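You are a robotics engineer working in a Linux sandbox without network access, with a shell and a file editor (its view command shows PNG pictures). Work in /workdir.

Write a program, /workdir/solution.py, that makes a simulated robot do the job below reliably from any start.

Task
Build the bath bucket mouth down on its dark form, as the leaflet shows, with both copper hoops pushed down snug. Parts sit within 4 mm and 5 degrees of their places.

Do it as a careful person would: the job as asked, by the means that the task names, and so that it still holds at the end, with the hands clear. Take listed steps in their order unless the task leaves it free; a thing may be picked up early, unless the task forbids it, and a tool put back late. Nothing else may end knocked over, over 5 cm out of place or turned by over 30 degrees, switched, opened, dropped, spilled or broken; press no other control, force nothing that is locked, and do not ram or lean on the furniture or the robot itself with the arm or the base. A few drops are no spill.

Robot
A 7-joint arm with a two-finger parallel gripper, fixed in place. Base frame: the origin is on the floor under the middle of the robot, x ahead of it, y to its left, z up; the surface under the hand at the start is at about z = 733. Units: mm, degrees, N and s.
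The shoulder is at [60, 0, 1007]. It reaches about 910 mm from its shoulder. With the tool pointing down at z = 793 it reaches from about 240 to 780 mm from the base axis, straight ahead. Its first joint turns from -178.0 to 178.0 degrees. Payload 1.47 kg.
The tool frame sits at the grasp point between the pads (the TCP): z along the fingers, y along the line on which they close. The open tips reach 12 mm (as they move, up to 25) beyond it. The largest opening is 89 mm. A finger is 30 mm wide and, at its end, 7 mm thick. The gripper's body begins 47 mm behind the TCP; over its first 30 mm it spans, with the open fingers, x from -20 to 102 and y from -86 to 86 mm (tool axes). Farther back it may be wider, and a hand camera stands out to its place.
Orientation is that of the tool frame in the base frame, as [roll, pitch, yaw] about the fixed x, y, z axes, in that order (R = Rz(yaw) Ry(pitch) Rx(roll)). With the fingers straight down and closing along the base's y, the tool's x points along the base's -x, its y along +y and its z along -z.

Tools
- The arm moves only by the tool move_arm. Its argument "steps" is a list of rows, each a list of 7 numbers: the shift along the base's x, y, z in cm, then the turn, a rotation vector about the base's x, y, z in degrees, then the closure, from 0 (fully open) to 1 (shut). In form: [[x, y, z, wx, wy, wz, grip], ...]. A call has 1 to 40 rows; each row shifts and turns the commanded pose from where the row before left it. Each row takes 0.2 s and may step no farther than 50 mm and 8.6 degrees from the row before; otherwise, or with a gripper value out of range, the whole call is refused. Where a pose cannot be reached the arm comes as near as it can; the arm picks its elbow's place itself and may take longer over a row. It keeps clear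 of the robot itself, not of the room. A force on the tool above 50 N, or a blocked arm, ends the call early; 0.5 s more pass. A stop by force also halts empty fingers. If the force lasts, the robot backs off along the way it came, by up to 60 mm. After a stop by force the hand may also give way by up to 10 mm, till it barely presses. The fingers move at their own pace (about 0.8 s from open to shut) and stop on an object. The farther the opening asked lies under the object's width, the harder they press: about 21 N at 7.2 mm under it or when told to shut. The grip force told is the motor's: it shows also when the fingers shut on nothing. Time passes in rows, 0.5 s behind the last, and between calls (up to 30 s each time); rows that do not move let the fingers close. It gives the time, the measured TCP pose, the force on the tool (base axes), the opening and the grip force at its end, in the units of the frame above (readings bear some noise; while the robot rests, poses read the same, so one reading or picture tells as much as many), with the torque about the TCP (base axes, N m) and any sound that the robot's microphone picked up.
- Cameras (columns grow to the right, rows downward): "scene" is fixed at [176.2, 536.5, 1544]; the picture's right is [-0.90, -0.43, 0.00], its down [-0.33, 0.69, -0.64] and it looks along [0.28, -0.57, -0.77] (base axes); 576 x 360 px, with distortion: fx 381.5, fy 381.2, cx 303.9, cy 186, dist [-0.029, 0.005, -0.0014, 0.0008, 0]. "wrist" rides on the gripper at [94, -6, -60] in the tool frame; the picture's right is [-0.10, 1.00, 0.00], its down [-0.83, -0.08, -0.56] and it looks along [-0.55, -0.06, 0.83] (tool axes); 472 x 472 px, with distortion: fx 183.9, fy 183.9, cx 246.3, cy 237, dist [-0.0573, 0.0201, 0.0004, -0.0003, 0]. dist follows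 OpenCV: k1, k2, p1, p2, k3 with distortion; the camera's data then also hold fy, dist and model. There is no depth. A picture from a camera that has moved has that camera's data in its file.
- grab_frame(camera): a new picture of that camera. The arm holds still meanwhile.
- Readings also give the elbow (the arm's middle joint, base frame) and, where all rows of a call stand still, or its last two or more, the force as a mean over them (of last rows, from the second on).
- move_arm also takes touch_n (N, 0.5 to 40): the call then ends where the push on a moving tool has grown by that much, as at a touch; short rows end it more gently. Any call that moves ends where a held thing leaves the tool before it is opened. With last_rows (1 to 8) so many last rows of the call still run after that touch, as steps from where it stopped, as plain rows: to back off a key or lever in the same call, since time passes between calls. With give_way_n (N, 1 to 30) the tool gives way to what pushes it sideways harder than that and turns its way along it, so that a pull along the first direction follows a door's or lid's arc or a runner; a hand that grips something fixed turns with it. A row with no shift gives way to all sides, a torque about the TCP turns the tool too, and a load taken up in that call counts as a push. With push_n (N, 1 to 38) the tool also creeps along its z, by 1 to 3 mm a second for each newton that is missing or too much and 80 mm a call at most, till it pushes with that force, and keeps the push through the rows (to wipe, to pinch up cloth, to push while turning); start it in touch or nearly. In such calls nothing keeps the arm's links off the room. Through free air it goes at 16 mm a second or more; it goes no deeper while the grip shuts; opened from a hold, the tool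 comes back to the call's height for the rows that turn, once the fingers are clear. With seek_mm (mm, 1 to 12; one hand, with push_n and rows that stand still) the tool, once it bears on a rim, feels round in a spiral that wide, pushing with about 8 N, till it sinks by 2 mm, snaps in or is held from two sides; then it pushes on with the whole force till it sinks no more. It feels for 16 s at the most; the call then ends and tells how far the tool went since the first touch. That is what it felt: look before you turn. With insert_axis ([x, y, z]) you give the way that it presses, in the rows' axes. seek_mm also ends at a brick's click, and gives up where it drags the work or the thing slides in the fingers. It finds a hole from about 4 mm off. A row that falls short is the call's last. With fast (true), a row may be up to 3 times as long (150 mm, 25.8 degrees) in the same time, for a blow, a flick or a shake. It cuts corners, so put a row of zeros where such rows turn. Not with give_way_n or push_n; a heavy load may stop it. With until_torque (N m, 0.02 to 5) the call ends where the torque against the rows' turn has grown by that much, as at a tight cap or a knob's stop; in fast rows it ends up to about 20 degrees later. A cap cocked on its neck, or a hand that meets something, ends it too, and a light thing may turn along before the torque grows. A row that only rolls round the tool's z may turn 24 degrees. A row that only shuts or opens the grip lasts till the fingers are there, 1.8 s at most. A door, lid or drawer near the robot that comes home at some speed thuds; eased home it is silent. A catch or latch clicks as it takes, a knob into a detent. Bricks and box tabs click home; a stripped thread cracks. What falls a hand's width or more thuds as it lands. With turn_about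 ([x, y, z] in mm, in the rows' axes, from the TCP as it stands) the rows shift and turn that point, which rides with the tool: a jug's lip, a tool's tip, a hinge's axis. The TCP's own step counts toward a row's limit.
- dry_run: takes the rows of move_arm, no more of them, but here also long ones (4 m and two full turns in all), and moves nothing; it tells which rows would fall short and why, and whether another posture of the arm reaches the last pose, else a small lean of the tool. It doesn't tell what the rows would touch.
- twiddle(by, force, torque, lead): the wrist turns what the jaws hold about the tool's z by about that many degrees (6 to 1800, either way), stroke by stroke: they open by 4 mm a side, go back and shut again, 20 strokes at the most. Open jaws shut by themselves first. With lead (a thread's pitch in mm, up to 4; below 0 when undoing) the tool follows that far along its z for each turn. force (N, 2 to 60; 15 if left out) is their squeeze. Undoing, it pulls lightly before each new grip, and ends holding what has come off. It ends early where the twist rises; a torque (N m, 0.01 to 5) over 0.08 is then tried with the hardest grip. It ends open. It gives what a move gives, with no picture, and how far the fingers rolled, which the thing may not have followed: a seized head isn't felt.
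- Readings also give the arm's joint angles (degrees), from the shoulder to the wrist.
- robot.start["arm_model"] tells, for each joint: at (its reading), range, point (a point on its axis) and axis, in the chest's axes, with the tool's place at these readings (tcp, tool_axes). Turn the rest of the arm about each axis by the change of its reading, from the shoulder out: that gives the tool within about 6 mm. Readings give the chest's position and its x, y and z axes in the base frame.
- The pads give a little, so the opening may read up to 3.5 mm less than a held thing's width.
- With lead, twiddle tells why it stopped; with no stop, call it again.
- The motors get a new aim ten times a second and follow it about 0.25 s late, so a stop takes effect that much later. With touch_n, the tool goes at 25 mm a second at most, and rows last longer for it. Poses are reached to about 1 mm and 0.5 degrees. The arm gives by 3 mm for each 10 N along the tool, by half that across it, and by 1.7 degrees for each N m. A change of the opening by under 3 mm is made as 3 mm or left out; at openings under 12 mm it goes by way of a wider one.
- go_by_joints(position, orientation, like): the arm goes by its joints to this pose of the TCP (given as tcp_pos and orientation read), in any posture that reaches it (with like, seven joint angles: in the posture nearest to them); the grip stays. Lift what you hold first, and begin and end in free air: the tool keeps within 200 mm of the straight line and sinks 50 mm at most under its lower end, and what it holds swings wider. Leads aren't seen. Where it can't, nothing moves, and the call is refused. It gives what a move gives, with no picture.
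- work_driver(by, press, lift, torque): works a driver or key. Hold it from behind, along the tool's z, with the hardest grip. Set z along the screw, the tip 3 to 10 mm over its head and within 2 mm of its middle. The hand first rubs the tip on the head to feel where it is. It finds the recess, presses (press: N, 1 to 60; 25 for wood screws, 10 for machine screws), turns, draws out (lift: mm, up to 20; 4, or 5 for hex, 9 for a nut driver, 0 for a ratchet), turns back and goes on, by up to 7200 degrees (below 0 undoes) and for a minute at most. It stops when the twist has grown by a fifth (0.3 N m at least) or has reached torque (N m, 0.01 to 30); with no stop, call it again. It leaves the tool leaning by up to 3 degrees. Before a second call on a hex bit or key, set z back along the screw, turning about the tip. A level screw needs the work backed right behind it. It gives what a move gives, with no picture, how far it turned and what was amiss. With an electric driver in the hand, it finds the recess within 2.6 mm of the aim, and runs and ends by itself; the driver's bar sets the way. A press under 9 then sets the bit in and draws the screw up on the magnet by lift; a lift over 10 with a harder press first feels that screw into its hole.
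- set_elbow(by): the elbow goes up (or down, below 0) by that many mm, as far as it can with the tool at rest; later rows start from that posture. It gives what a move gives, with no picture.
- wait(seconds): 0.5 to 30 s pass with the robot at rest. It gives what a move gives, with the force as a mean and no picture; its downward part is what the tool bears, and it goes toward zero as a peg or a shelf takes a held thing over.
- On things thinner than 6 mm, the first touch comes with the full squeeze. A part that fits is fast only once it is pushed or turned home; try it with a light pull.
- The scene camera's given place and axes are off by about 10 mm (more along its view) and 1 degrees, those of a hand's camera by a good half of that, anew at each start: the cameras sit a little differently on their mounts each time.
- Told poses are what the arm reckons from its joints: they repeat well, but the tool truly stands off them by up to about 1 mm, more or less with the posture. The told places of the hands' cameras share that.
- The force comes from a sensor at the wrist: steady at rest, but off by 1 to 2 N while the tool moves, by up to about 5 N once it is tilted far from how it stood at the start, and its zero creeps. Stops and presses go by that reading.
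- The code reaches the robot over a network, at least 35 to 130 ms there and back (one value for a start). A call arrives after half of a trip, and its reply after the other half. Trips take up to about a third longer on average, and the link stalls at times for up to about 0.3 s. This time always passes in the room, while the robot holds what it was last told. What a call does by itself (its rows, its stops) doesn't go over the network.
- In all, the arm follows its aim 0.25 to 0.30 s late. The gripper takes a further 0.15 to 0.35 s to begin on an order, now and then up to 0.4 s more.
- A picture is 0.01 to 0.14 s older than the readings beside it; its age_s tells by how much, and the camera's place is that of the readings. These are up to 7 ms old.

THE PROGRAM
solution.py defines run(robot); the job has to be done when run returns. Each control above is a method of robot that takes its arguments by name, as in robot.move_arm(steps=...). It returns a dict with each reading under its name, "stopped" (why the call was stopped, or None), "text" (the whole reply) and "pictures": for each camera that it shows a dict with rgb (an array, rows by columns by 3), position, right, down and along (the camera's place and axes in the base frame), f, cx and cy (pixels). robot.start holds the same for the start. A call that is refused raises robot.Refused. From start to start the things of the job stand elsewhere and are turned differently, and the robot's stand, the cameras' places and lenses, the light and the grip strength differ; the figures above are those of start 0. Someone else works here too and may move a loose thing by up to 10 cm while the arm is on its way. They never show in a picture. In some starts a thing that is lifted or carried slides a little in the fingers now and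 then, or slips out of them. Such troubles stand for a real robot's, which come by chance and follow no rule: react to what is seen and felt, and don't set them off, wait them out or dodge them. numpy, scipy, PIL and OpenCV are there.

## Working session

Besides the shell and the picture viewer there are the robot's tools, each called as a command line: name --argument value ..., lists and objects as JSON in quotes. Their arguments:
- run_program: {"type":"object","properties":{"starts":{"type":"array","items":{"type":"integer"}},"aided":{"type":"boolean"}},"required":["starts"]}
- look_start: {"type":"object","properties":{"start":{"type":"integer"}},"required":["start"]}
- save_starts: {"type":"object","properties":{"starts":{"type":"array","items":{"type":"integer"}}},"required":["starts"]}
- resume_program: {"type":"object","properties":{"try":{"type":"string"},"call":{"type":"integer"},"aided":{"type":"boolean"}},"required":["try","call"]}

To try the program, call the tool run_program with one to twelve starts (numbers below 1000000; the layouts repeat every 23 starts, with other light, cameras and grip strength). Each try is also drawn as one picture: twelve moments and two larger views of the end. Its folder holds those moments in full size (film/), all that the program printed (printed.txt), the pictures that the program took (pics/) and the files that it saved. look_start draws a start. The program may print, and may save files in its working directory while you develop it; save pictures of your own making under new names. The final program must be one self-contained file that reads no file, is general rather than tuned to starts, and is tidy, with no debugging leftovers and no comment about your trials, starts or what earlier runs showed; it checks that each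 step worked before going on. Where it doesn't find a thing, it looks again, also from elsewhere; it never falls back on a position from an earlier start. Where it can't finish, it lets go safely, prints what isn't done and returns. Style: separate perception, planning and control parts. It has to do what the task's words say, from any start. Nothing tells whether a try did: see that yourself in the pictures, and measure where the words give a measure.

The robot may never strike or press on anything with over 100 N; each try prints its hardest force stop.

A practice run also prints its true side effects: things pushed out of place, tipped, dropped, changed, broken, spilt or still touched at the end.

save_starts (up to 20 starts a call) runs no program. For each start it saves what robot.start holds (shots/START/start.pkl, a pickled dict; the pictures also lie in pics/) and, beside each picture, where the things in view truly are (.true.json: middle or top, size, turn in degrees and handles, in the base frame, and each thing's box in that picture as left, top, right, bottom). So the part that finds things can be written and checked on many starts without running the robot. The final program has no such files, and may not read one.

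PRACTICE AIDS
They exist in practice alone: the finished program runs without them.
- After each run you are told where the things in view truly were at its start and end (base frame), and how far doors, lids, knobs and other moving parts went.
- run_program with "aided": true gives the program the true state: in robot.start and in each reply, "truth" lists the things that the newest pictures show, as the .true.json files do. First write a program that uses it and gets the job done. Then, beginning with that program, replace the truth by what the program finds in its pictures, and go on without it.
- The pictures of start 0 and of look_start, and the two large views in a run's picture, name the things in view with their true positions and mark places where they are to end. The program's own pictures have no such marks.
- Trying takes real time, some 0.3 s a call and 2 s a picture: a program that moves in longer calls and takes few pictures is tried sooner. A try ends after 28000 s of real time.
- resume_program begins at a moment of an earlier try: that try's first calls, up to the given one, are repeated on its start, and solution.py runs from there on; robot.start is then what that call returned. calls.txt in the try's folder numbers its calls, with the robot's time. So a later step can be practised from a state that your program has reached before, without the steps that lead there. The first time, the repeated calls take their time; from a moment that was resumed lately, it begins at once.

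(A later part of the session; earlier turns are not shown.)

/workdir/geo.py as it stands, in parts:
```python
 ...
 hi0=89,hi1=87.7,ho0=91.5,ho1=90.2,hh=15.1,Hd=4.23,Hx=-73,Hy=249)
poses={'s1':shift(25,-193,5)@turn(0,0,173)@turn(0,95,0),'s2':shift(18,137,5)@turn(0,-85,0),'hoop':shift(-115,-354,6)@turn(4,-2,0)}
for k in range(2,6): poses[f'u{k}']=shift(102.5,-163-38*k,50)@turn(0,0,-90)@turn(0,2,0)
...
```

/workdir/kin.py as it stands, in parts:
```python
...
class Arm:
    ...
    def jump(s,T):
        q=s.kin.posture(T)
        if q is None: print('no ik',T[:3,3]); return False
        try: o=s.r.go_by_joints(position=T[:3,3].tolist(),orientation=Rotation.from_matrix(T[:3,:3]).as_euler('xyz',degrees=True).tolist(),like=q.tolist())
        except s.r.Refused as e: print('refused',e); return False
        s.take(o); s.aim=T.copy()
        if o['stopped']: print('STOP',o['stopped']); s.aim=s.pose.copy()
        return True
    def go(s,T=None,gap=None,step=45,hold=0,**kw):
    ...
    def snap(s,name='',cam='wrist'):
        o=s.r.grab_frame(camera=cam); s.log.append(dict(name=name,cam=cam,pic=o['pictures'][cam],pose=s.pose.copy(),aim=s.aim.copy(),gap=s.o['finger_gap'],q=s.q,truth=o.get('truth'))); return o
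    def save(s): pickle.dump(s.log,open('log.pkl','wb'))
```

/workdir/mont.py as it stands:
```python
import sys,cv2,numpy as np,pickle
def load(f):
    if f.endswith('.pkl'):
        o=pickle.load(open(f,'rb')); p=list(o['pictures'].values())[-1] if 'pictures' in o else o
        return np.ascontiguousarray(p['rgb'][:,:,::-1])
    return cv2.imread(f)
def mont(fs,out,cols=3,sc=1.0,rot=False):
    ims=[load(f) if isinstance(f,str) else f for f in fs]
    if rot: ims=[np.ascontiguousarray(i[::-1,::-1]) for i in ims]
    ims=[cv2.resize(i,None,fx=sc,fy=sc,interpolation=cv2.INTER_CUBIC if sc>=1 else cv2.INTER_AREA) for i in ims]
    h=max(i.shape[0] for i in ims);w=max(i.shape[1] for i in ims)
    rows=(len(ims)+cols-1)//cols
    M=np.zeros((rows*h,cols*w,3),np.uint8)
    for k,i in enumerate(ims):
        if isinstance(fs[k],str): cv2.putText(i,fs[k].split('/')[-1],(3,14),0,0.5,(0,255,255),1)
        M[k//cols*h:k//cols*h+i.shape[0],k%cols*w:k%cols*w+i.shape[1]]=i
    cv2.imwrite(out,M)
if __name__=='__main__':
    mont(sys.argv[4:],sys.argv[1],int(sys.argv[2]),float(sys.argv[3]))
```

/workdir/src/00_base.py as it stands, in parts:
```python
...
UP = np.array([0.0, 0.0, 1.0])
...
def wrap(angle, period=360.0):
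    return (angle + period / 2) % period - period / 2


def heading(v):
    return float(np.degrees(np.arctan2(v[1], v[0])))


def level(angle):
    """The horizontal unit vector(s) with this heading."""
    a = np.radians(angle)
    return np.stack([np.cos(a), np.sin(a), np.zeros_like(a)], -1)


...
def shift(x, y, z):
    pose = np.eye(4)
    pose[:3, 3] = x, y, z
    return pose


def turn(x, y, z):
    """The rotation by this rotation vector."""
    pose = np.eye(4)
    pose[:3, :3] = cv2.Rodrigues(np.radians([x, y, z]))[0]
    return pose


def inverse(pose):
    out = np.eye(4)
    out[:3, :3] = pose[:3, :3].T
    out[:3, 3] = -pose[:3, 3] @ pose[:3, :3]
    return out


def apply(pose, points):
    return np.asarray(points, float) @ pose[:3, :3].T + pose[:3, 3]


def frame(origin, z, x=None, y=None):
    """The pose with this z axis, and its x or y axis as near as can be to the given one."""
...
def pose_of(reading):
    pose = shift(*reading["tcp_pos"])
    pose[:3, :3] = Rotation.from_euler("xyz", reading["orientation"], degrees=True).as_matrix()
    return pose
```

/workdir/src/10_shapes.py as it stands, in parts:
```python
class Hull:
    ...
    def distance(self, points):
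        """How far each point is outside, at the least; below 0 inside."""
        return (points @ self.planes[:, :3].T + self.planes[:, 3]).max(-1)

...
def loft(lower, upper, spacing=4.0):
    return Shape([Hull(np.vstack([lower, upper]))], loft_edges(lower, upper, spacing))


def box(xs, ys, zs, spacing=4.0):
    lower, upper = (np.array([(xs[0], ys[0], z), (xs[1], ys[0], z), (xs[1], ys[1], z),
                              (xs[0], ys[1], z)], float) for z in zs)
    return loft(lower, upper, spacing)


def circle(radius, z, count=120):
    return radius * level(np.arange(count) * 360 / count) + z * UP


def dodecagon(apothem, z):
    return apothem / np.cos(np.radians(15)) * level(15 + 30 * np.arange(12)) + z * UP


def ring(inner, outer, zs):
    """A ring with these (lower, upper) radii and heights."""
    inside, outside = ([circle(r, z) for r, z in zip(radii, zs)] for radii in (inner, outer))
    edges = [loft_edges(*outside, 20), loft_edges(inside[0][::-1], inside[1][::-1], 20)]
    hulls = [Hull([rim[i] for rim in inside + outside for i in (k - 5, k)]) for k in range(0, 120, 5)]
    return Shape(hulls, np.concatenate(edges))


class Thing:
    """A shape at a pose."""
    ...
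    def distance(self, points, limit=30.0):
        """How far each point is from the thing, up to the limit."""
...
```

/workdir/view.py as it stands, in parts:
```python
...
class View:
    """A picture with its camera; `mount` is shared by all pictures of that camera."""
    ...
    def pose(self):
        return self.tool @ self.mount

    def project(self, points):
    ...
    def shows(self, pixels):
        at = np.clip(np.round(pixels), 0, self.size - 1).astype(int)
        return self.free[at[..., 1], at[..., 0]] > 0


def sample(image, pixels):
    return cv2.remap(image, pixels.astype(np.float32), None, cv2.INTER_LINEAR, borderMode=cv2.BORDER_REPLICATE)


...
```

View /workdir/v/a.png

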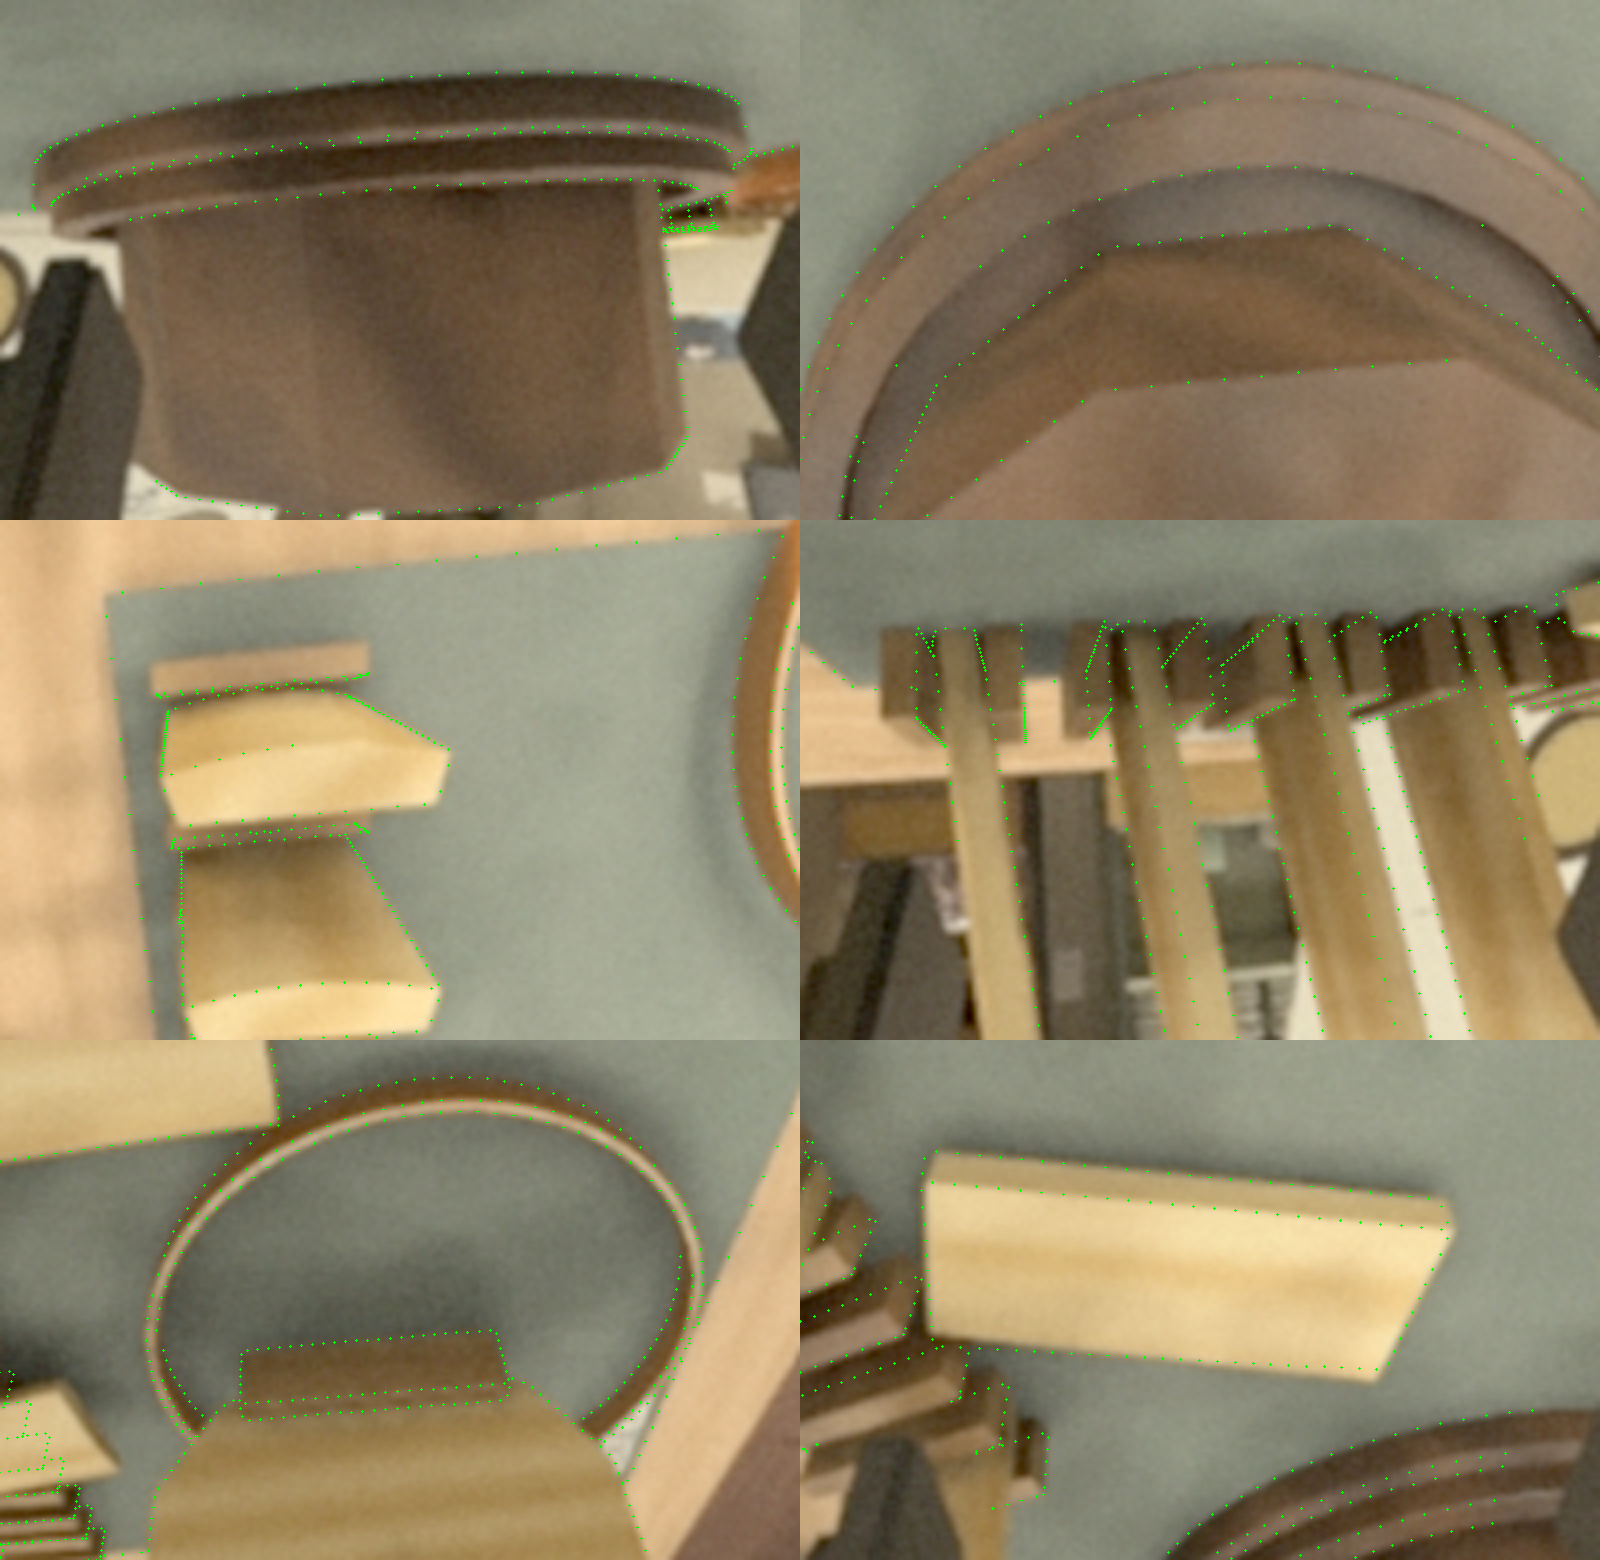

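```bash
cd /workdir; sed -i "s/turn(0,0,173)@turn(0,95,0)/turn(0,0,-30)@turn(0,95,0)/" geo.py; python3 geo.py "[(4,.7,0),(3,.5,0),(3,.5,1),(2,.4,1),(2,.4,1),(2,.4,1)]" wall=6.3 slot=14.6 ry=-166 ly=166 hi0=89.3 hi1=88.1 ho0=91.5 ho1=90.3 Hd=4.23 s1_3=0 s1_4=0 s1_5=0 s1_0=0 s1_1=0 s1_2=0 bs=6 bt=9.5 ba1=77.1 a0=83.6 a1=74.9 R0=93.9 R1=85.2 u2_4=-3.8 u3_4=-3.8 u4_4=-3.8 u5_4=-3.8| tail -3
```

```text
rms 0.3325583164398827 0.6560821137771259 (array([-4.52, -4.41,  8.05]), array([ 0.1 , -0.07,  0.2 ])) [0.18 0.15 0.2  0.03 0.03 0.03]
{'fx': 422.58, 'fy': -126.59, 'fz': 740.86, 'yaw': -2.48, 'top': 78.28, 'foot': 84.57, 'H': 84.43, 'plate': 11.41, 'R': 112.1, 'ri': 96.4, 'ro': 106.62, 'rh': 19.96, 'mx0': -180.67, 'mx1': 142.43, 'my0': -389.61, 'my1': 390.52, 'mz': 8.68, 'rx': 104.62, 'ry': -166.68, 'ra': -0.02, 'pitch': 38.06, 'slot': 13.33, 'wall': 7.45, 'wl': 26.24, 'wh': 18.4, 'lx': 104.57, 'ly': 166.72, 'la': -0.02, 'a0': 83.57, 'a1': 75.0, 'R0': 93.85, 'R1': 85.43, 'sh': 100.04, 'half': 14.98, 'bx': -56.99, 'by': 261.77, 'ba0': 77.19, 'ba1': 76.84, 'bt': 9.81, 'bw': 47.25, 'bh': 26.78, 'bs': 3.87, 'bo': 12.75, 'hi0': 89.12, 'hi1': 88.19, 'ho0': 90.01, 'ho1': 91.23, 'hh': 15.03, 'Hd': 4.28, 'Hx': -74.18, 'Hy': 248.22}
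{'s1': array([-0.1 ,  1.26,  1.34,  2.81, -0.09, -1.99]), 's2': array([ 0.44,  0.12,  1.71,  0.71, -0.26,  0.44]), 'hoop': array([ 1.29,  0.36,  0.45,  0.02, -0.41, -0.18]), 'u2': array([-0.92,  2.26, -0.29, -0.03, -3.95,  0.25]), 'u3': array([-0.85,  2.39, -0.38,  0.03, -4.06, -0.  ]), 'u4': array([-0.71,  2.32, -0.1 ,  0.11, -4.11, -0.11]), 'u5': array([-0.73,  2.27, -0.1 ,  0.29, -4.15, -0.09])}
```

View /workdir/v/a.png

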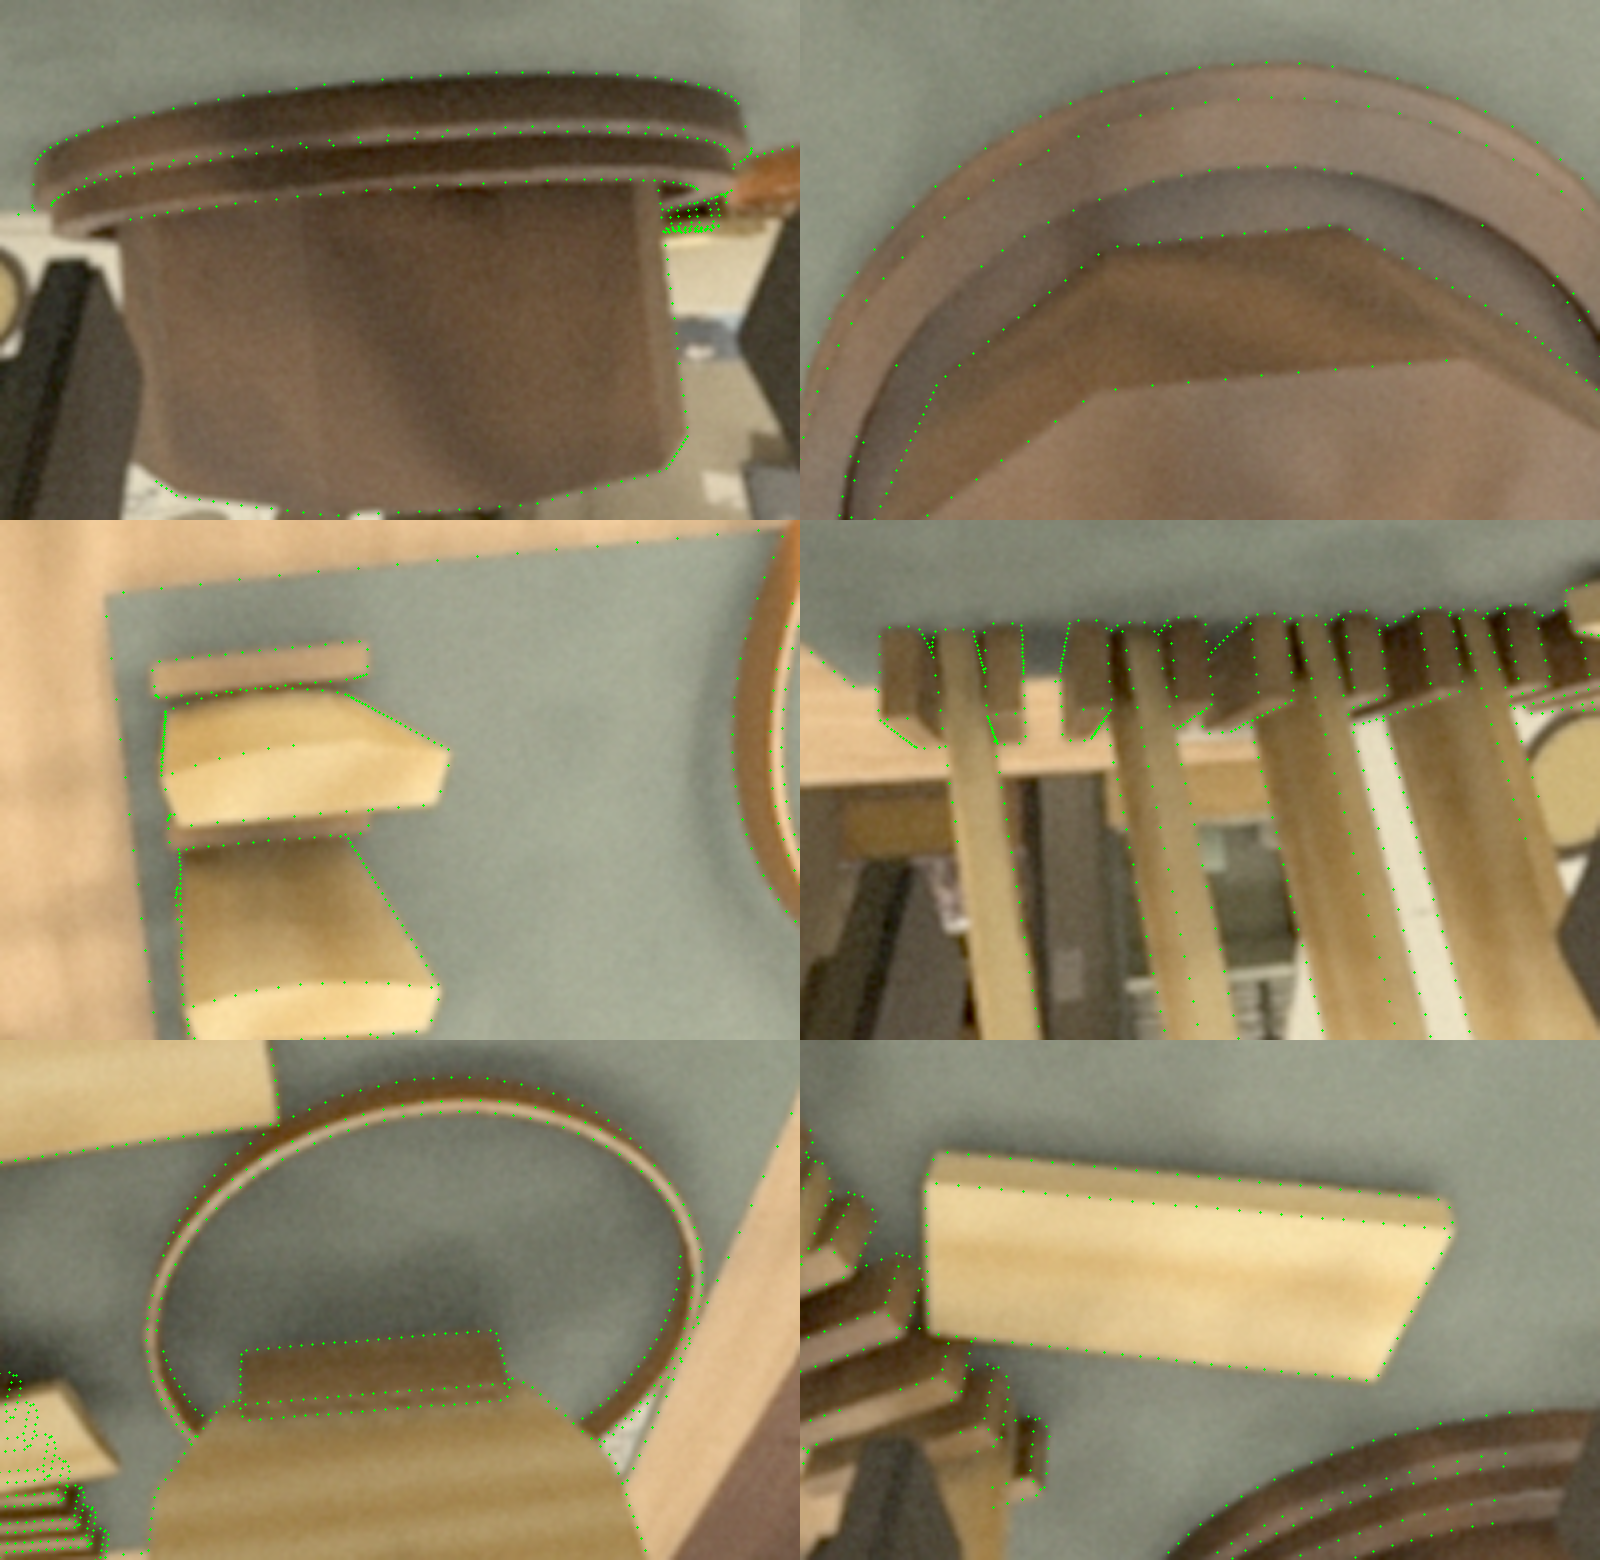

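```bash
cd /workdir
cat > src/20_kit.py <<'EOF'
# ======================================================================================
# The kit and the hand
# ======================================================================================

STAVES = 12
LEAN = 4.95


class Kit:
    """The shapes of the kit, which are known up to one common scale.

    The board's frame lies under the form's middle, with x towards the racks. A stave's frame lies
    in its middle, with x out of its round face and z along that face to the narrow end.
    """

    def __init__(self, scale):
        s = self.scale = scale
        self.floor, self.lip, self.deck, self.rim = s * np.array([11.4, 20.0, 84.7, 111.4])
        self.board_thickness = 8.5 * s
        self.stave_thickness, self.stave_length = 10.3 * s, 100.4 * s
        self.bottom_apothem, self.bottom_thickness = 77.1 * s, 9.5 * s
        self.hoop_radii, self.hoop_wall, self.hoop_height = s * np.array([93.7, 89.5]), 2.6 * s, 15.2 * s
        self.slots = [s * np.array([104.6, side * (166.7 + 38.06 * k), 0])
                      for side in (-1, 1) for k in range(6)]
        self.stand = s * np.array([-57.0, 261.7, 0])

        self.board = box(*s * np.array([(-180.7, 142.6), (-390.1, 390.1), (-8.5, 0)]), spacing=10)
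        self.form = (loft(s * dodecagon(84.6, 11.4), s * dodecagon(78.25, 84.7))
                     + loft(s * circle(112.3, 0, 60), s * circle(112.3, 11.4, 60), spacing=8)
                     + ring(*s * np.array([(96.4, 96.4), (106.6, 106.6), (11.4, 20.0)])))
        self.slot = self.wall_pair(26.2, 6.65, 14.15, 18.5)
        self.stand_walls = self.wall_pair(47.4, 5.3, 12.8, 27.0)
        self.bottom = loft(s * dodecagon(77.1, -4.75), s * dodecagon(77.1, 4.75))
        self.stave = loft(self.stave_end(-50), self.stave_end(50))
        self.hoops = [self.hoop(radius) for radius in self.hoop_radii]

    def wall_pair(self, half_length, inner, outer, height):
        walls = [box(*self.scale * np.array([(-half_length, half_length), ys, (0, height)]), spacing=7)
                 for ys in ((inner, outer), (-outer, -inner))]
        return walls[0] + walls[1]

    def stave_end(self, z):
        flat = 79.3 - z * np.tan(np.radians(LEAN))
        half = flat * np.tan(np.radians(15))
        outline = np.vstack([(flat, -half, 0), (flat + 10.3) * level(np.linspace(-15, 15, 7)), (flat, half, 0)])
        return self.scale * apply(turn(0, LEAN, 0), outline + (-84.45, 0, z))

    def hoop(self, radius):
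        zs = np.array([-0.5, 0.5]) * self.hoop_height
        radii = radius - zs * np.tan(np.radians(LEAN))
        return ring(radii - self.hoop_wall / 2, radii + self.hoop_wall / 2, zs)

    def stave_width(self, z):
        return 46.4 * self.scale - 0.0447 * z

    def outer_radius(self, height):
        """The finished bucket's radius at this height over the board."""
        return 95.0 * self.scale - (height - self.floor) * np.tan(np.radians(LEAN))

    def seat(self, number):
        """Where this stave belongs, in the board's frame; the leaflet starts in front."""
        return (turn(0, 0, 180 + 360 / STAVES * number) @ shift(85.5 * self.scale, 0, 61.4 * self.scale)
                @ turn(0, -LEAN, 0))

    def fixtures(self, board):
        """The board with all that is fixed to it."""
        return ([Thing(self.board, board), Thing(self.form, board),
                 Thing(self.stand_walls, board @ shift(*self.stand))]
                + [Thing(self.slot, board @ shift(*slot)) for slot in self.slots])


EOF
cat > board.py <<'EOF'
def find_board(views, height):
    """The board's rough pose: a cool-coloured oblong with the form on it, on a warm, light table."""
    cell = 8.0
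    kit = Kit(1.0)
    axis = np.arange(-1200, 1201, cell)
    grid = np.stack([*np.meshgrid(axis, axis), np.full((len(axis),) * 2, height)], -1)
    maps = np.zeros((3, *grid.shape[:2]), np.float32)
    for view in views:
        red, green, blue = np.log(cv2.blur(view.rgb, (3, 3)).astype(np.float32) + 8).transpose(2, 0, 1)
        cool = (red - green < 0.03) & (red - blue < 0.3) & (green > 3.9) & (green < 5.2)
        light = (red - blue > 0.2) & (green > 4.7) & ~cool
        dark = (red - green > 0.05) & (green < 4.8)
        for layer, mask, lift in zip(maps, (cool, light, dark), (0, 0, kit.deck)):
            pixels = view.project(grid + lift * UP)
            layer += (sample(mask.astype(np.float32), pixels) - 0.4) * view.shows(pixels)
    axis = np.arange(-60, 61) * cell
    patch = np.stack([*np.meshgrid(axis, axis), np.full((121, 121), -1.0)], -1)
    best = []
    for yaw in np.arange(0, 360, 2.0):
        outside = kit.board.hulls[0].distance(apply(turn(0, 0, -yaw), patch))
        radius = np.hypot(patch[..., 0], patch[..., 1])
        masks = (outside < 0) & (radius > 112), (outside > 0) & (outside < 40), 3.0 * (radius < 80)
        score = sum(cv2.filter2D(layer, -1, np.float32(mask), borderType=cv2.BORDER_CONSTANT)
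                    for layer, mask in zip(maps, masks))
        at = np.unravel_index(score.argmax(), score.shape)
        best.append((score[at] / sum(mask.sum() for mask in masks), yaw, at))
    score, yaw, at = max(best)
    return shift(*grid[at]) @ turn(0, 0, yaw), score
EOF
cat > t.py <<'EOF'
for f in ['src/00_base.py','src/10_shapes.py','src/20_kit.py','view.py','board.py']: exec(open(f).read())
import pickle,os
from truth import truth
np.set_printoptions(precision=1,suppress=True,linewidth=200)
for i in sorted(map(int,os.listdir('shots'))):
    s=pickle.load(open(f'shots/{i}/start.pkl','rb')); T=pose_of(s)
    V=[View(p,T,inverse(T)@frame(p['position'],p['along'],x=p['right']),89) for p in s['pictures'].values()]
    f=[x for x in truth(i) if 'form' in x['name']]
    out=[]
    for vs in (V,V[:1],V[1:]):
        B,sc=find_board(vs,740)
        out.append('%.2f %s'%(sc,np.r_[B[:2,3]-f[0]['centre'][:2],wrap(heading(B[:,0])-f[0]['yaw']-90)] if f else np.r_[B[:2,3],heading(B[:,0])]))
    print(i,*out)
EOF
time python3 t.py
```

```text
0 0.59 [1. 6. 0.] 0.29 [ 9. -2.  2.] 0.31 [1. 6. 0.]
1 0.48 [-7.  7. -1.] 0.32 [-7.  7. -1.] 0.17 [-15.  15.  -1.]
2 0.53 [-7.  0.  0.] 0.28 [-7. -8.  0.] 0.25 [1. 8. 0.]
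3 0.53 [ 2.  6. -1.] 0.26 [-14.  14.  -1.] 0.30 [10.  6. -1.]
4 0.41 [-21.   5.  -1.] 0.16 [-37.  13.  -1.] 0.27 [-13.   5.  -1.]
5 0.52 [-19. -15.   0.] 0.28 [-27. -15.   0.] 0.34 [5. 1. 0.]
6 0.48 [-6.  1.  0.] 0.27 [-14. -15.   0.] 0.24 [ 2. 17.  0.]
7 0.52 [ 22. -27.   0.] 0.31 [ 22. -27.   0.] 0.26 [-10.  -3.   0.]
8 0.57 [-10.  12.   0.] 0.33 [-10.  20.   0.] 0.25 [-2. 12.  2.]
9 0.59 [ -9. -32.   0.] 0.37 [ -9. -40.   0.] 0.25 [-1.  8.  0.]
10 0.64 [-20.   8.   0.] 0.33 [-20.   0.   2.] 0.33 [-20.   8.   0.]
11 0.50 [-8. 15.  1.] 0.26 [-8. 15.  1.] 0.25 [0. 7. 1.]
12 0.64 [ 9. -8.  1.] 0.33 [ 9. -8.  1.] 0.31 [ 9. -8. -1.]
13 0.51 [  6. -12.   0.] 0.19 [-26.  12.   0.] 0.35 [  6. -12.   0.]
14 0.25 [ 6. 21. -1.] 0.29 [ 6. 29. -1.] 0.05 [158. 645. -63.]
15 0.54 [-14.  -1.   1.] 0.34 [-22.   7.   1.] 0.23 [ 2. -1.  1.]
16 0.56 [ 0.  2. -2.] 0.34 [ 8. 10.  0.] 0.27 [-8. -6.  0.]
17 0.59 [-5. 12.  0.] 0.32 [-5. 12.  0.] 0.28 [-5.  4.  2.]
18 0.58 [392. 440.  44.] 0.34 [392. 448.  44.] 0.25 [400. 432.  46.]
19 0.61 [ -5. -13.   0.] 0.34 [-13. -29.   0.] 0.29 [  3. -13.   0.]
20 0.58 [-5. -9.  0.] 0.29 [-13.  -1.   0.] 0.32 [ -5. -17.   0.]
21 0.53 [392. 408.  46.] 0.25 [384. 424.  46.] 0.29 [392. 408.  46.]
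22 0.57 [-10. -13.   0.] 0.28 [-18.  -5.   0.] 0.28 [-10. -13.   0.]
23 0.59 [ 1. 14.  2.] 0.34 [ 1. 14.  2.] 0.25 [ 1. 14.  2.]
24 0.59 [ 1. -1. -1.] 0.32 [ 9. -1.  1.] 0.29 [ 1. -1. -1.]
25 0.28 [-7. -8.  0.] 0.19 [ -47. -104. -178.] 0.15 [ 1. 16.  0.]
26 0.52 [ -6. -18.  -1.] 0.24 [ -6. -18.   1.] 0.28 [ -6. -18.  -1.]
27 0.57 [-21.  -3.   1.] 0.39 [-21. -19.   1.] 0.23 [-13.   5.   1.]
28 0.56 [-3.  1.  0.] 0.29 [-11.   9.   0.] 0.28 [5. 1. 0.]
29 0.56 [-6.  9.  0.] 0.31 [ 2. 25.  0.] 0.29 [-14. -15.   0.]
30 0.53 [-10.   5.   0.] 0.33 [-10.   5.   0.] 0.20 [-10.  -3.  -2.]
31 0.53 [-18.  36.   0.] 0.30 [-26.  52.   0.] 0.33 [-2. 12.  0.]
32 0.56 [-9. 32.  0.] 0.32 [-9. 32.  0.] 0.28 [-1. -8.  0.]
33 0.54 [-4.  0.  0.] 0.26 [-4. -8.  0.] 0.28 [ 4. -8.  0.]
34 0.54 [ 0. -9.  1.] 0.26 [0. 7. 1.] 0.28 [  0. -17.   1.]
35 0.65 [ 1. -8. -1.] 0.33 [ 1. -8.  1.] 0.32 [-7. -8. -1.]
36 0.39 [22. -4.  0.] 0.28 [30. -4.  2.] 0.13 [   6.  -44. -180.]
37 0.59 [6. 5. 1.] 0.34 [ 6.  5. -1.] 0.26 [6. 5. 1.]
38 0.55 [10. -1.  1.] 0.30 [26. -1.  1.] 0.30 [ 2. -1. -1.]
46 0.45 [-7.  6. -2.] 0.31 [-7. -2. -2.] 0.15 [ 1. 22.  2.]
real	3m57.771s
user	3m56.896s
sys	0m0.558s
```

```bash
cd /workdir; df -h . | tail -1; cat > exp.py <<'EOF'
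def run(robot):
    a=Arm(robot); s=robot.start; T=pose_of(s)
    V=[View(p,T,inverse(T)@frame(p['position'],p['along'],x=p['right']),89) for p in s['pictures'].values()]
    B,sc=find_board(V,740)
    def tool(p,j7,pitch):
        p=apply(B,p); return shift(*p)@turn(0,0,heading(p-[60,0,0])-j7)@turn(180,0,0)@turn(0,pitch,0)
    sg=np.sign(a.q[6])
    for y in (150,-150):
        a.jump(tool([-40,y,330],sg*125,10)); a.go(hold=1); o=a.snap('over'); V.append(View(o['pictures']['wrist'],a.pose,a.mount,89))
    B,sc=find_board(V[1:],740)
    ys=[-350,-175,0,190,380]
    for x,z,j7,pitch in ((-60,230,sg*130,5),(70,210,0,30),(40,220,-sg*120,15)):
        for k,y in enumerate(ys):
            T=tool([x,y,z],j7,pitch)
            if k==0: a.jump(T)
            a.go(T,hold=1); a.snap('survey')
            e=np.linalg.norm(a.pose[:3,3]-T[:3,3])
            if e>2: print(x,y,e)
        ys=ys[::-1]
    a.snap('scene','scene')
    a.save()
EOF
cat src/00_base.py src/10_shapes.py src/20_kit.py view.py board.py kin.py exp.py > solution.py; cp solution.py survey_prog.py
```

```text
/dev/vda        252G  1.6G   80G   2% /
```

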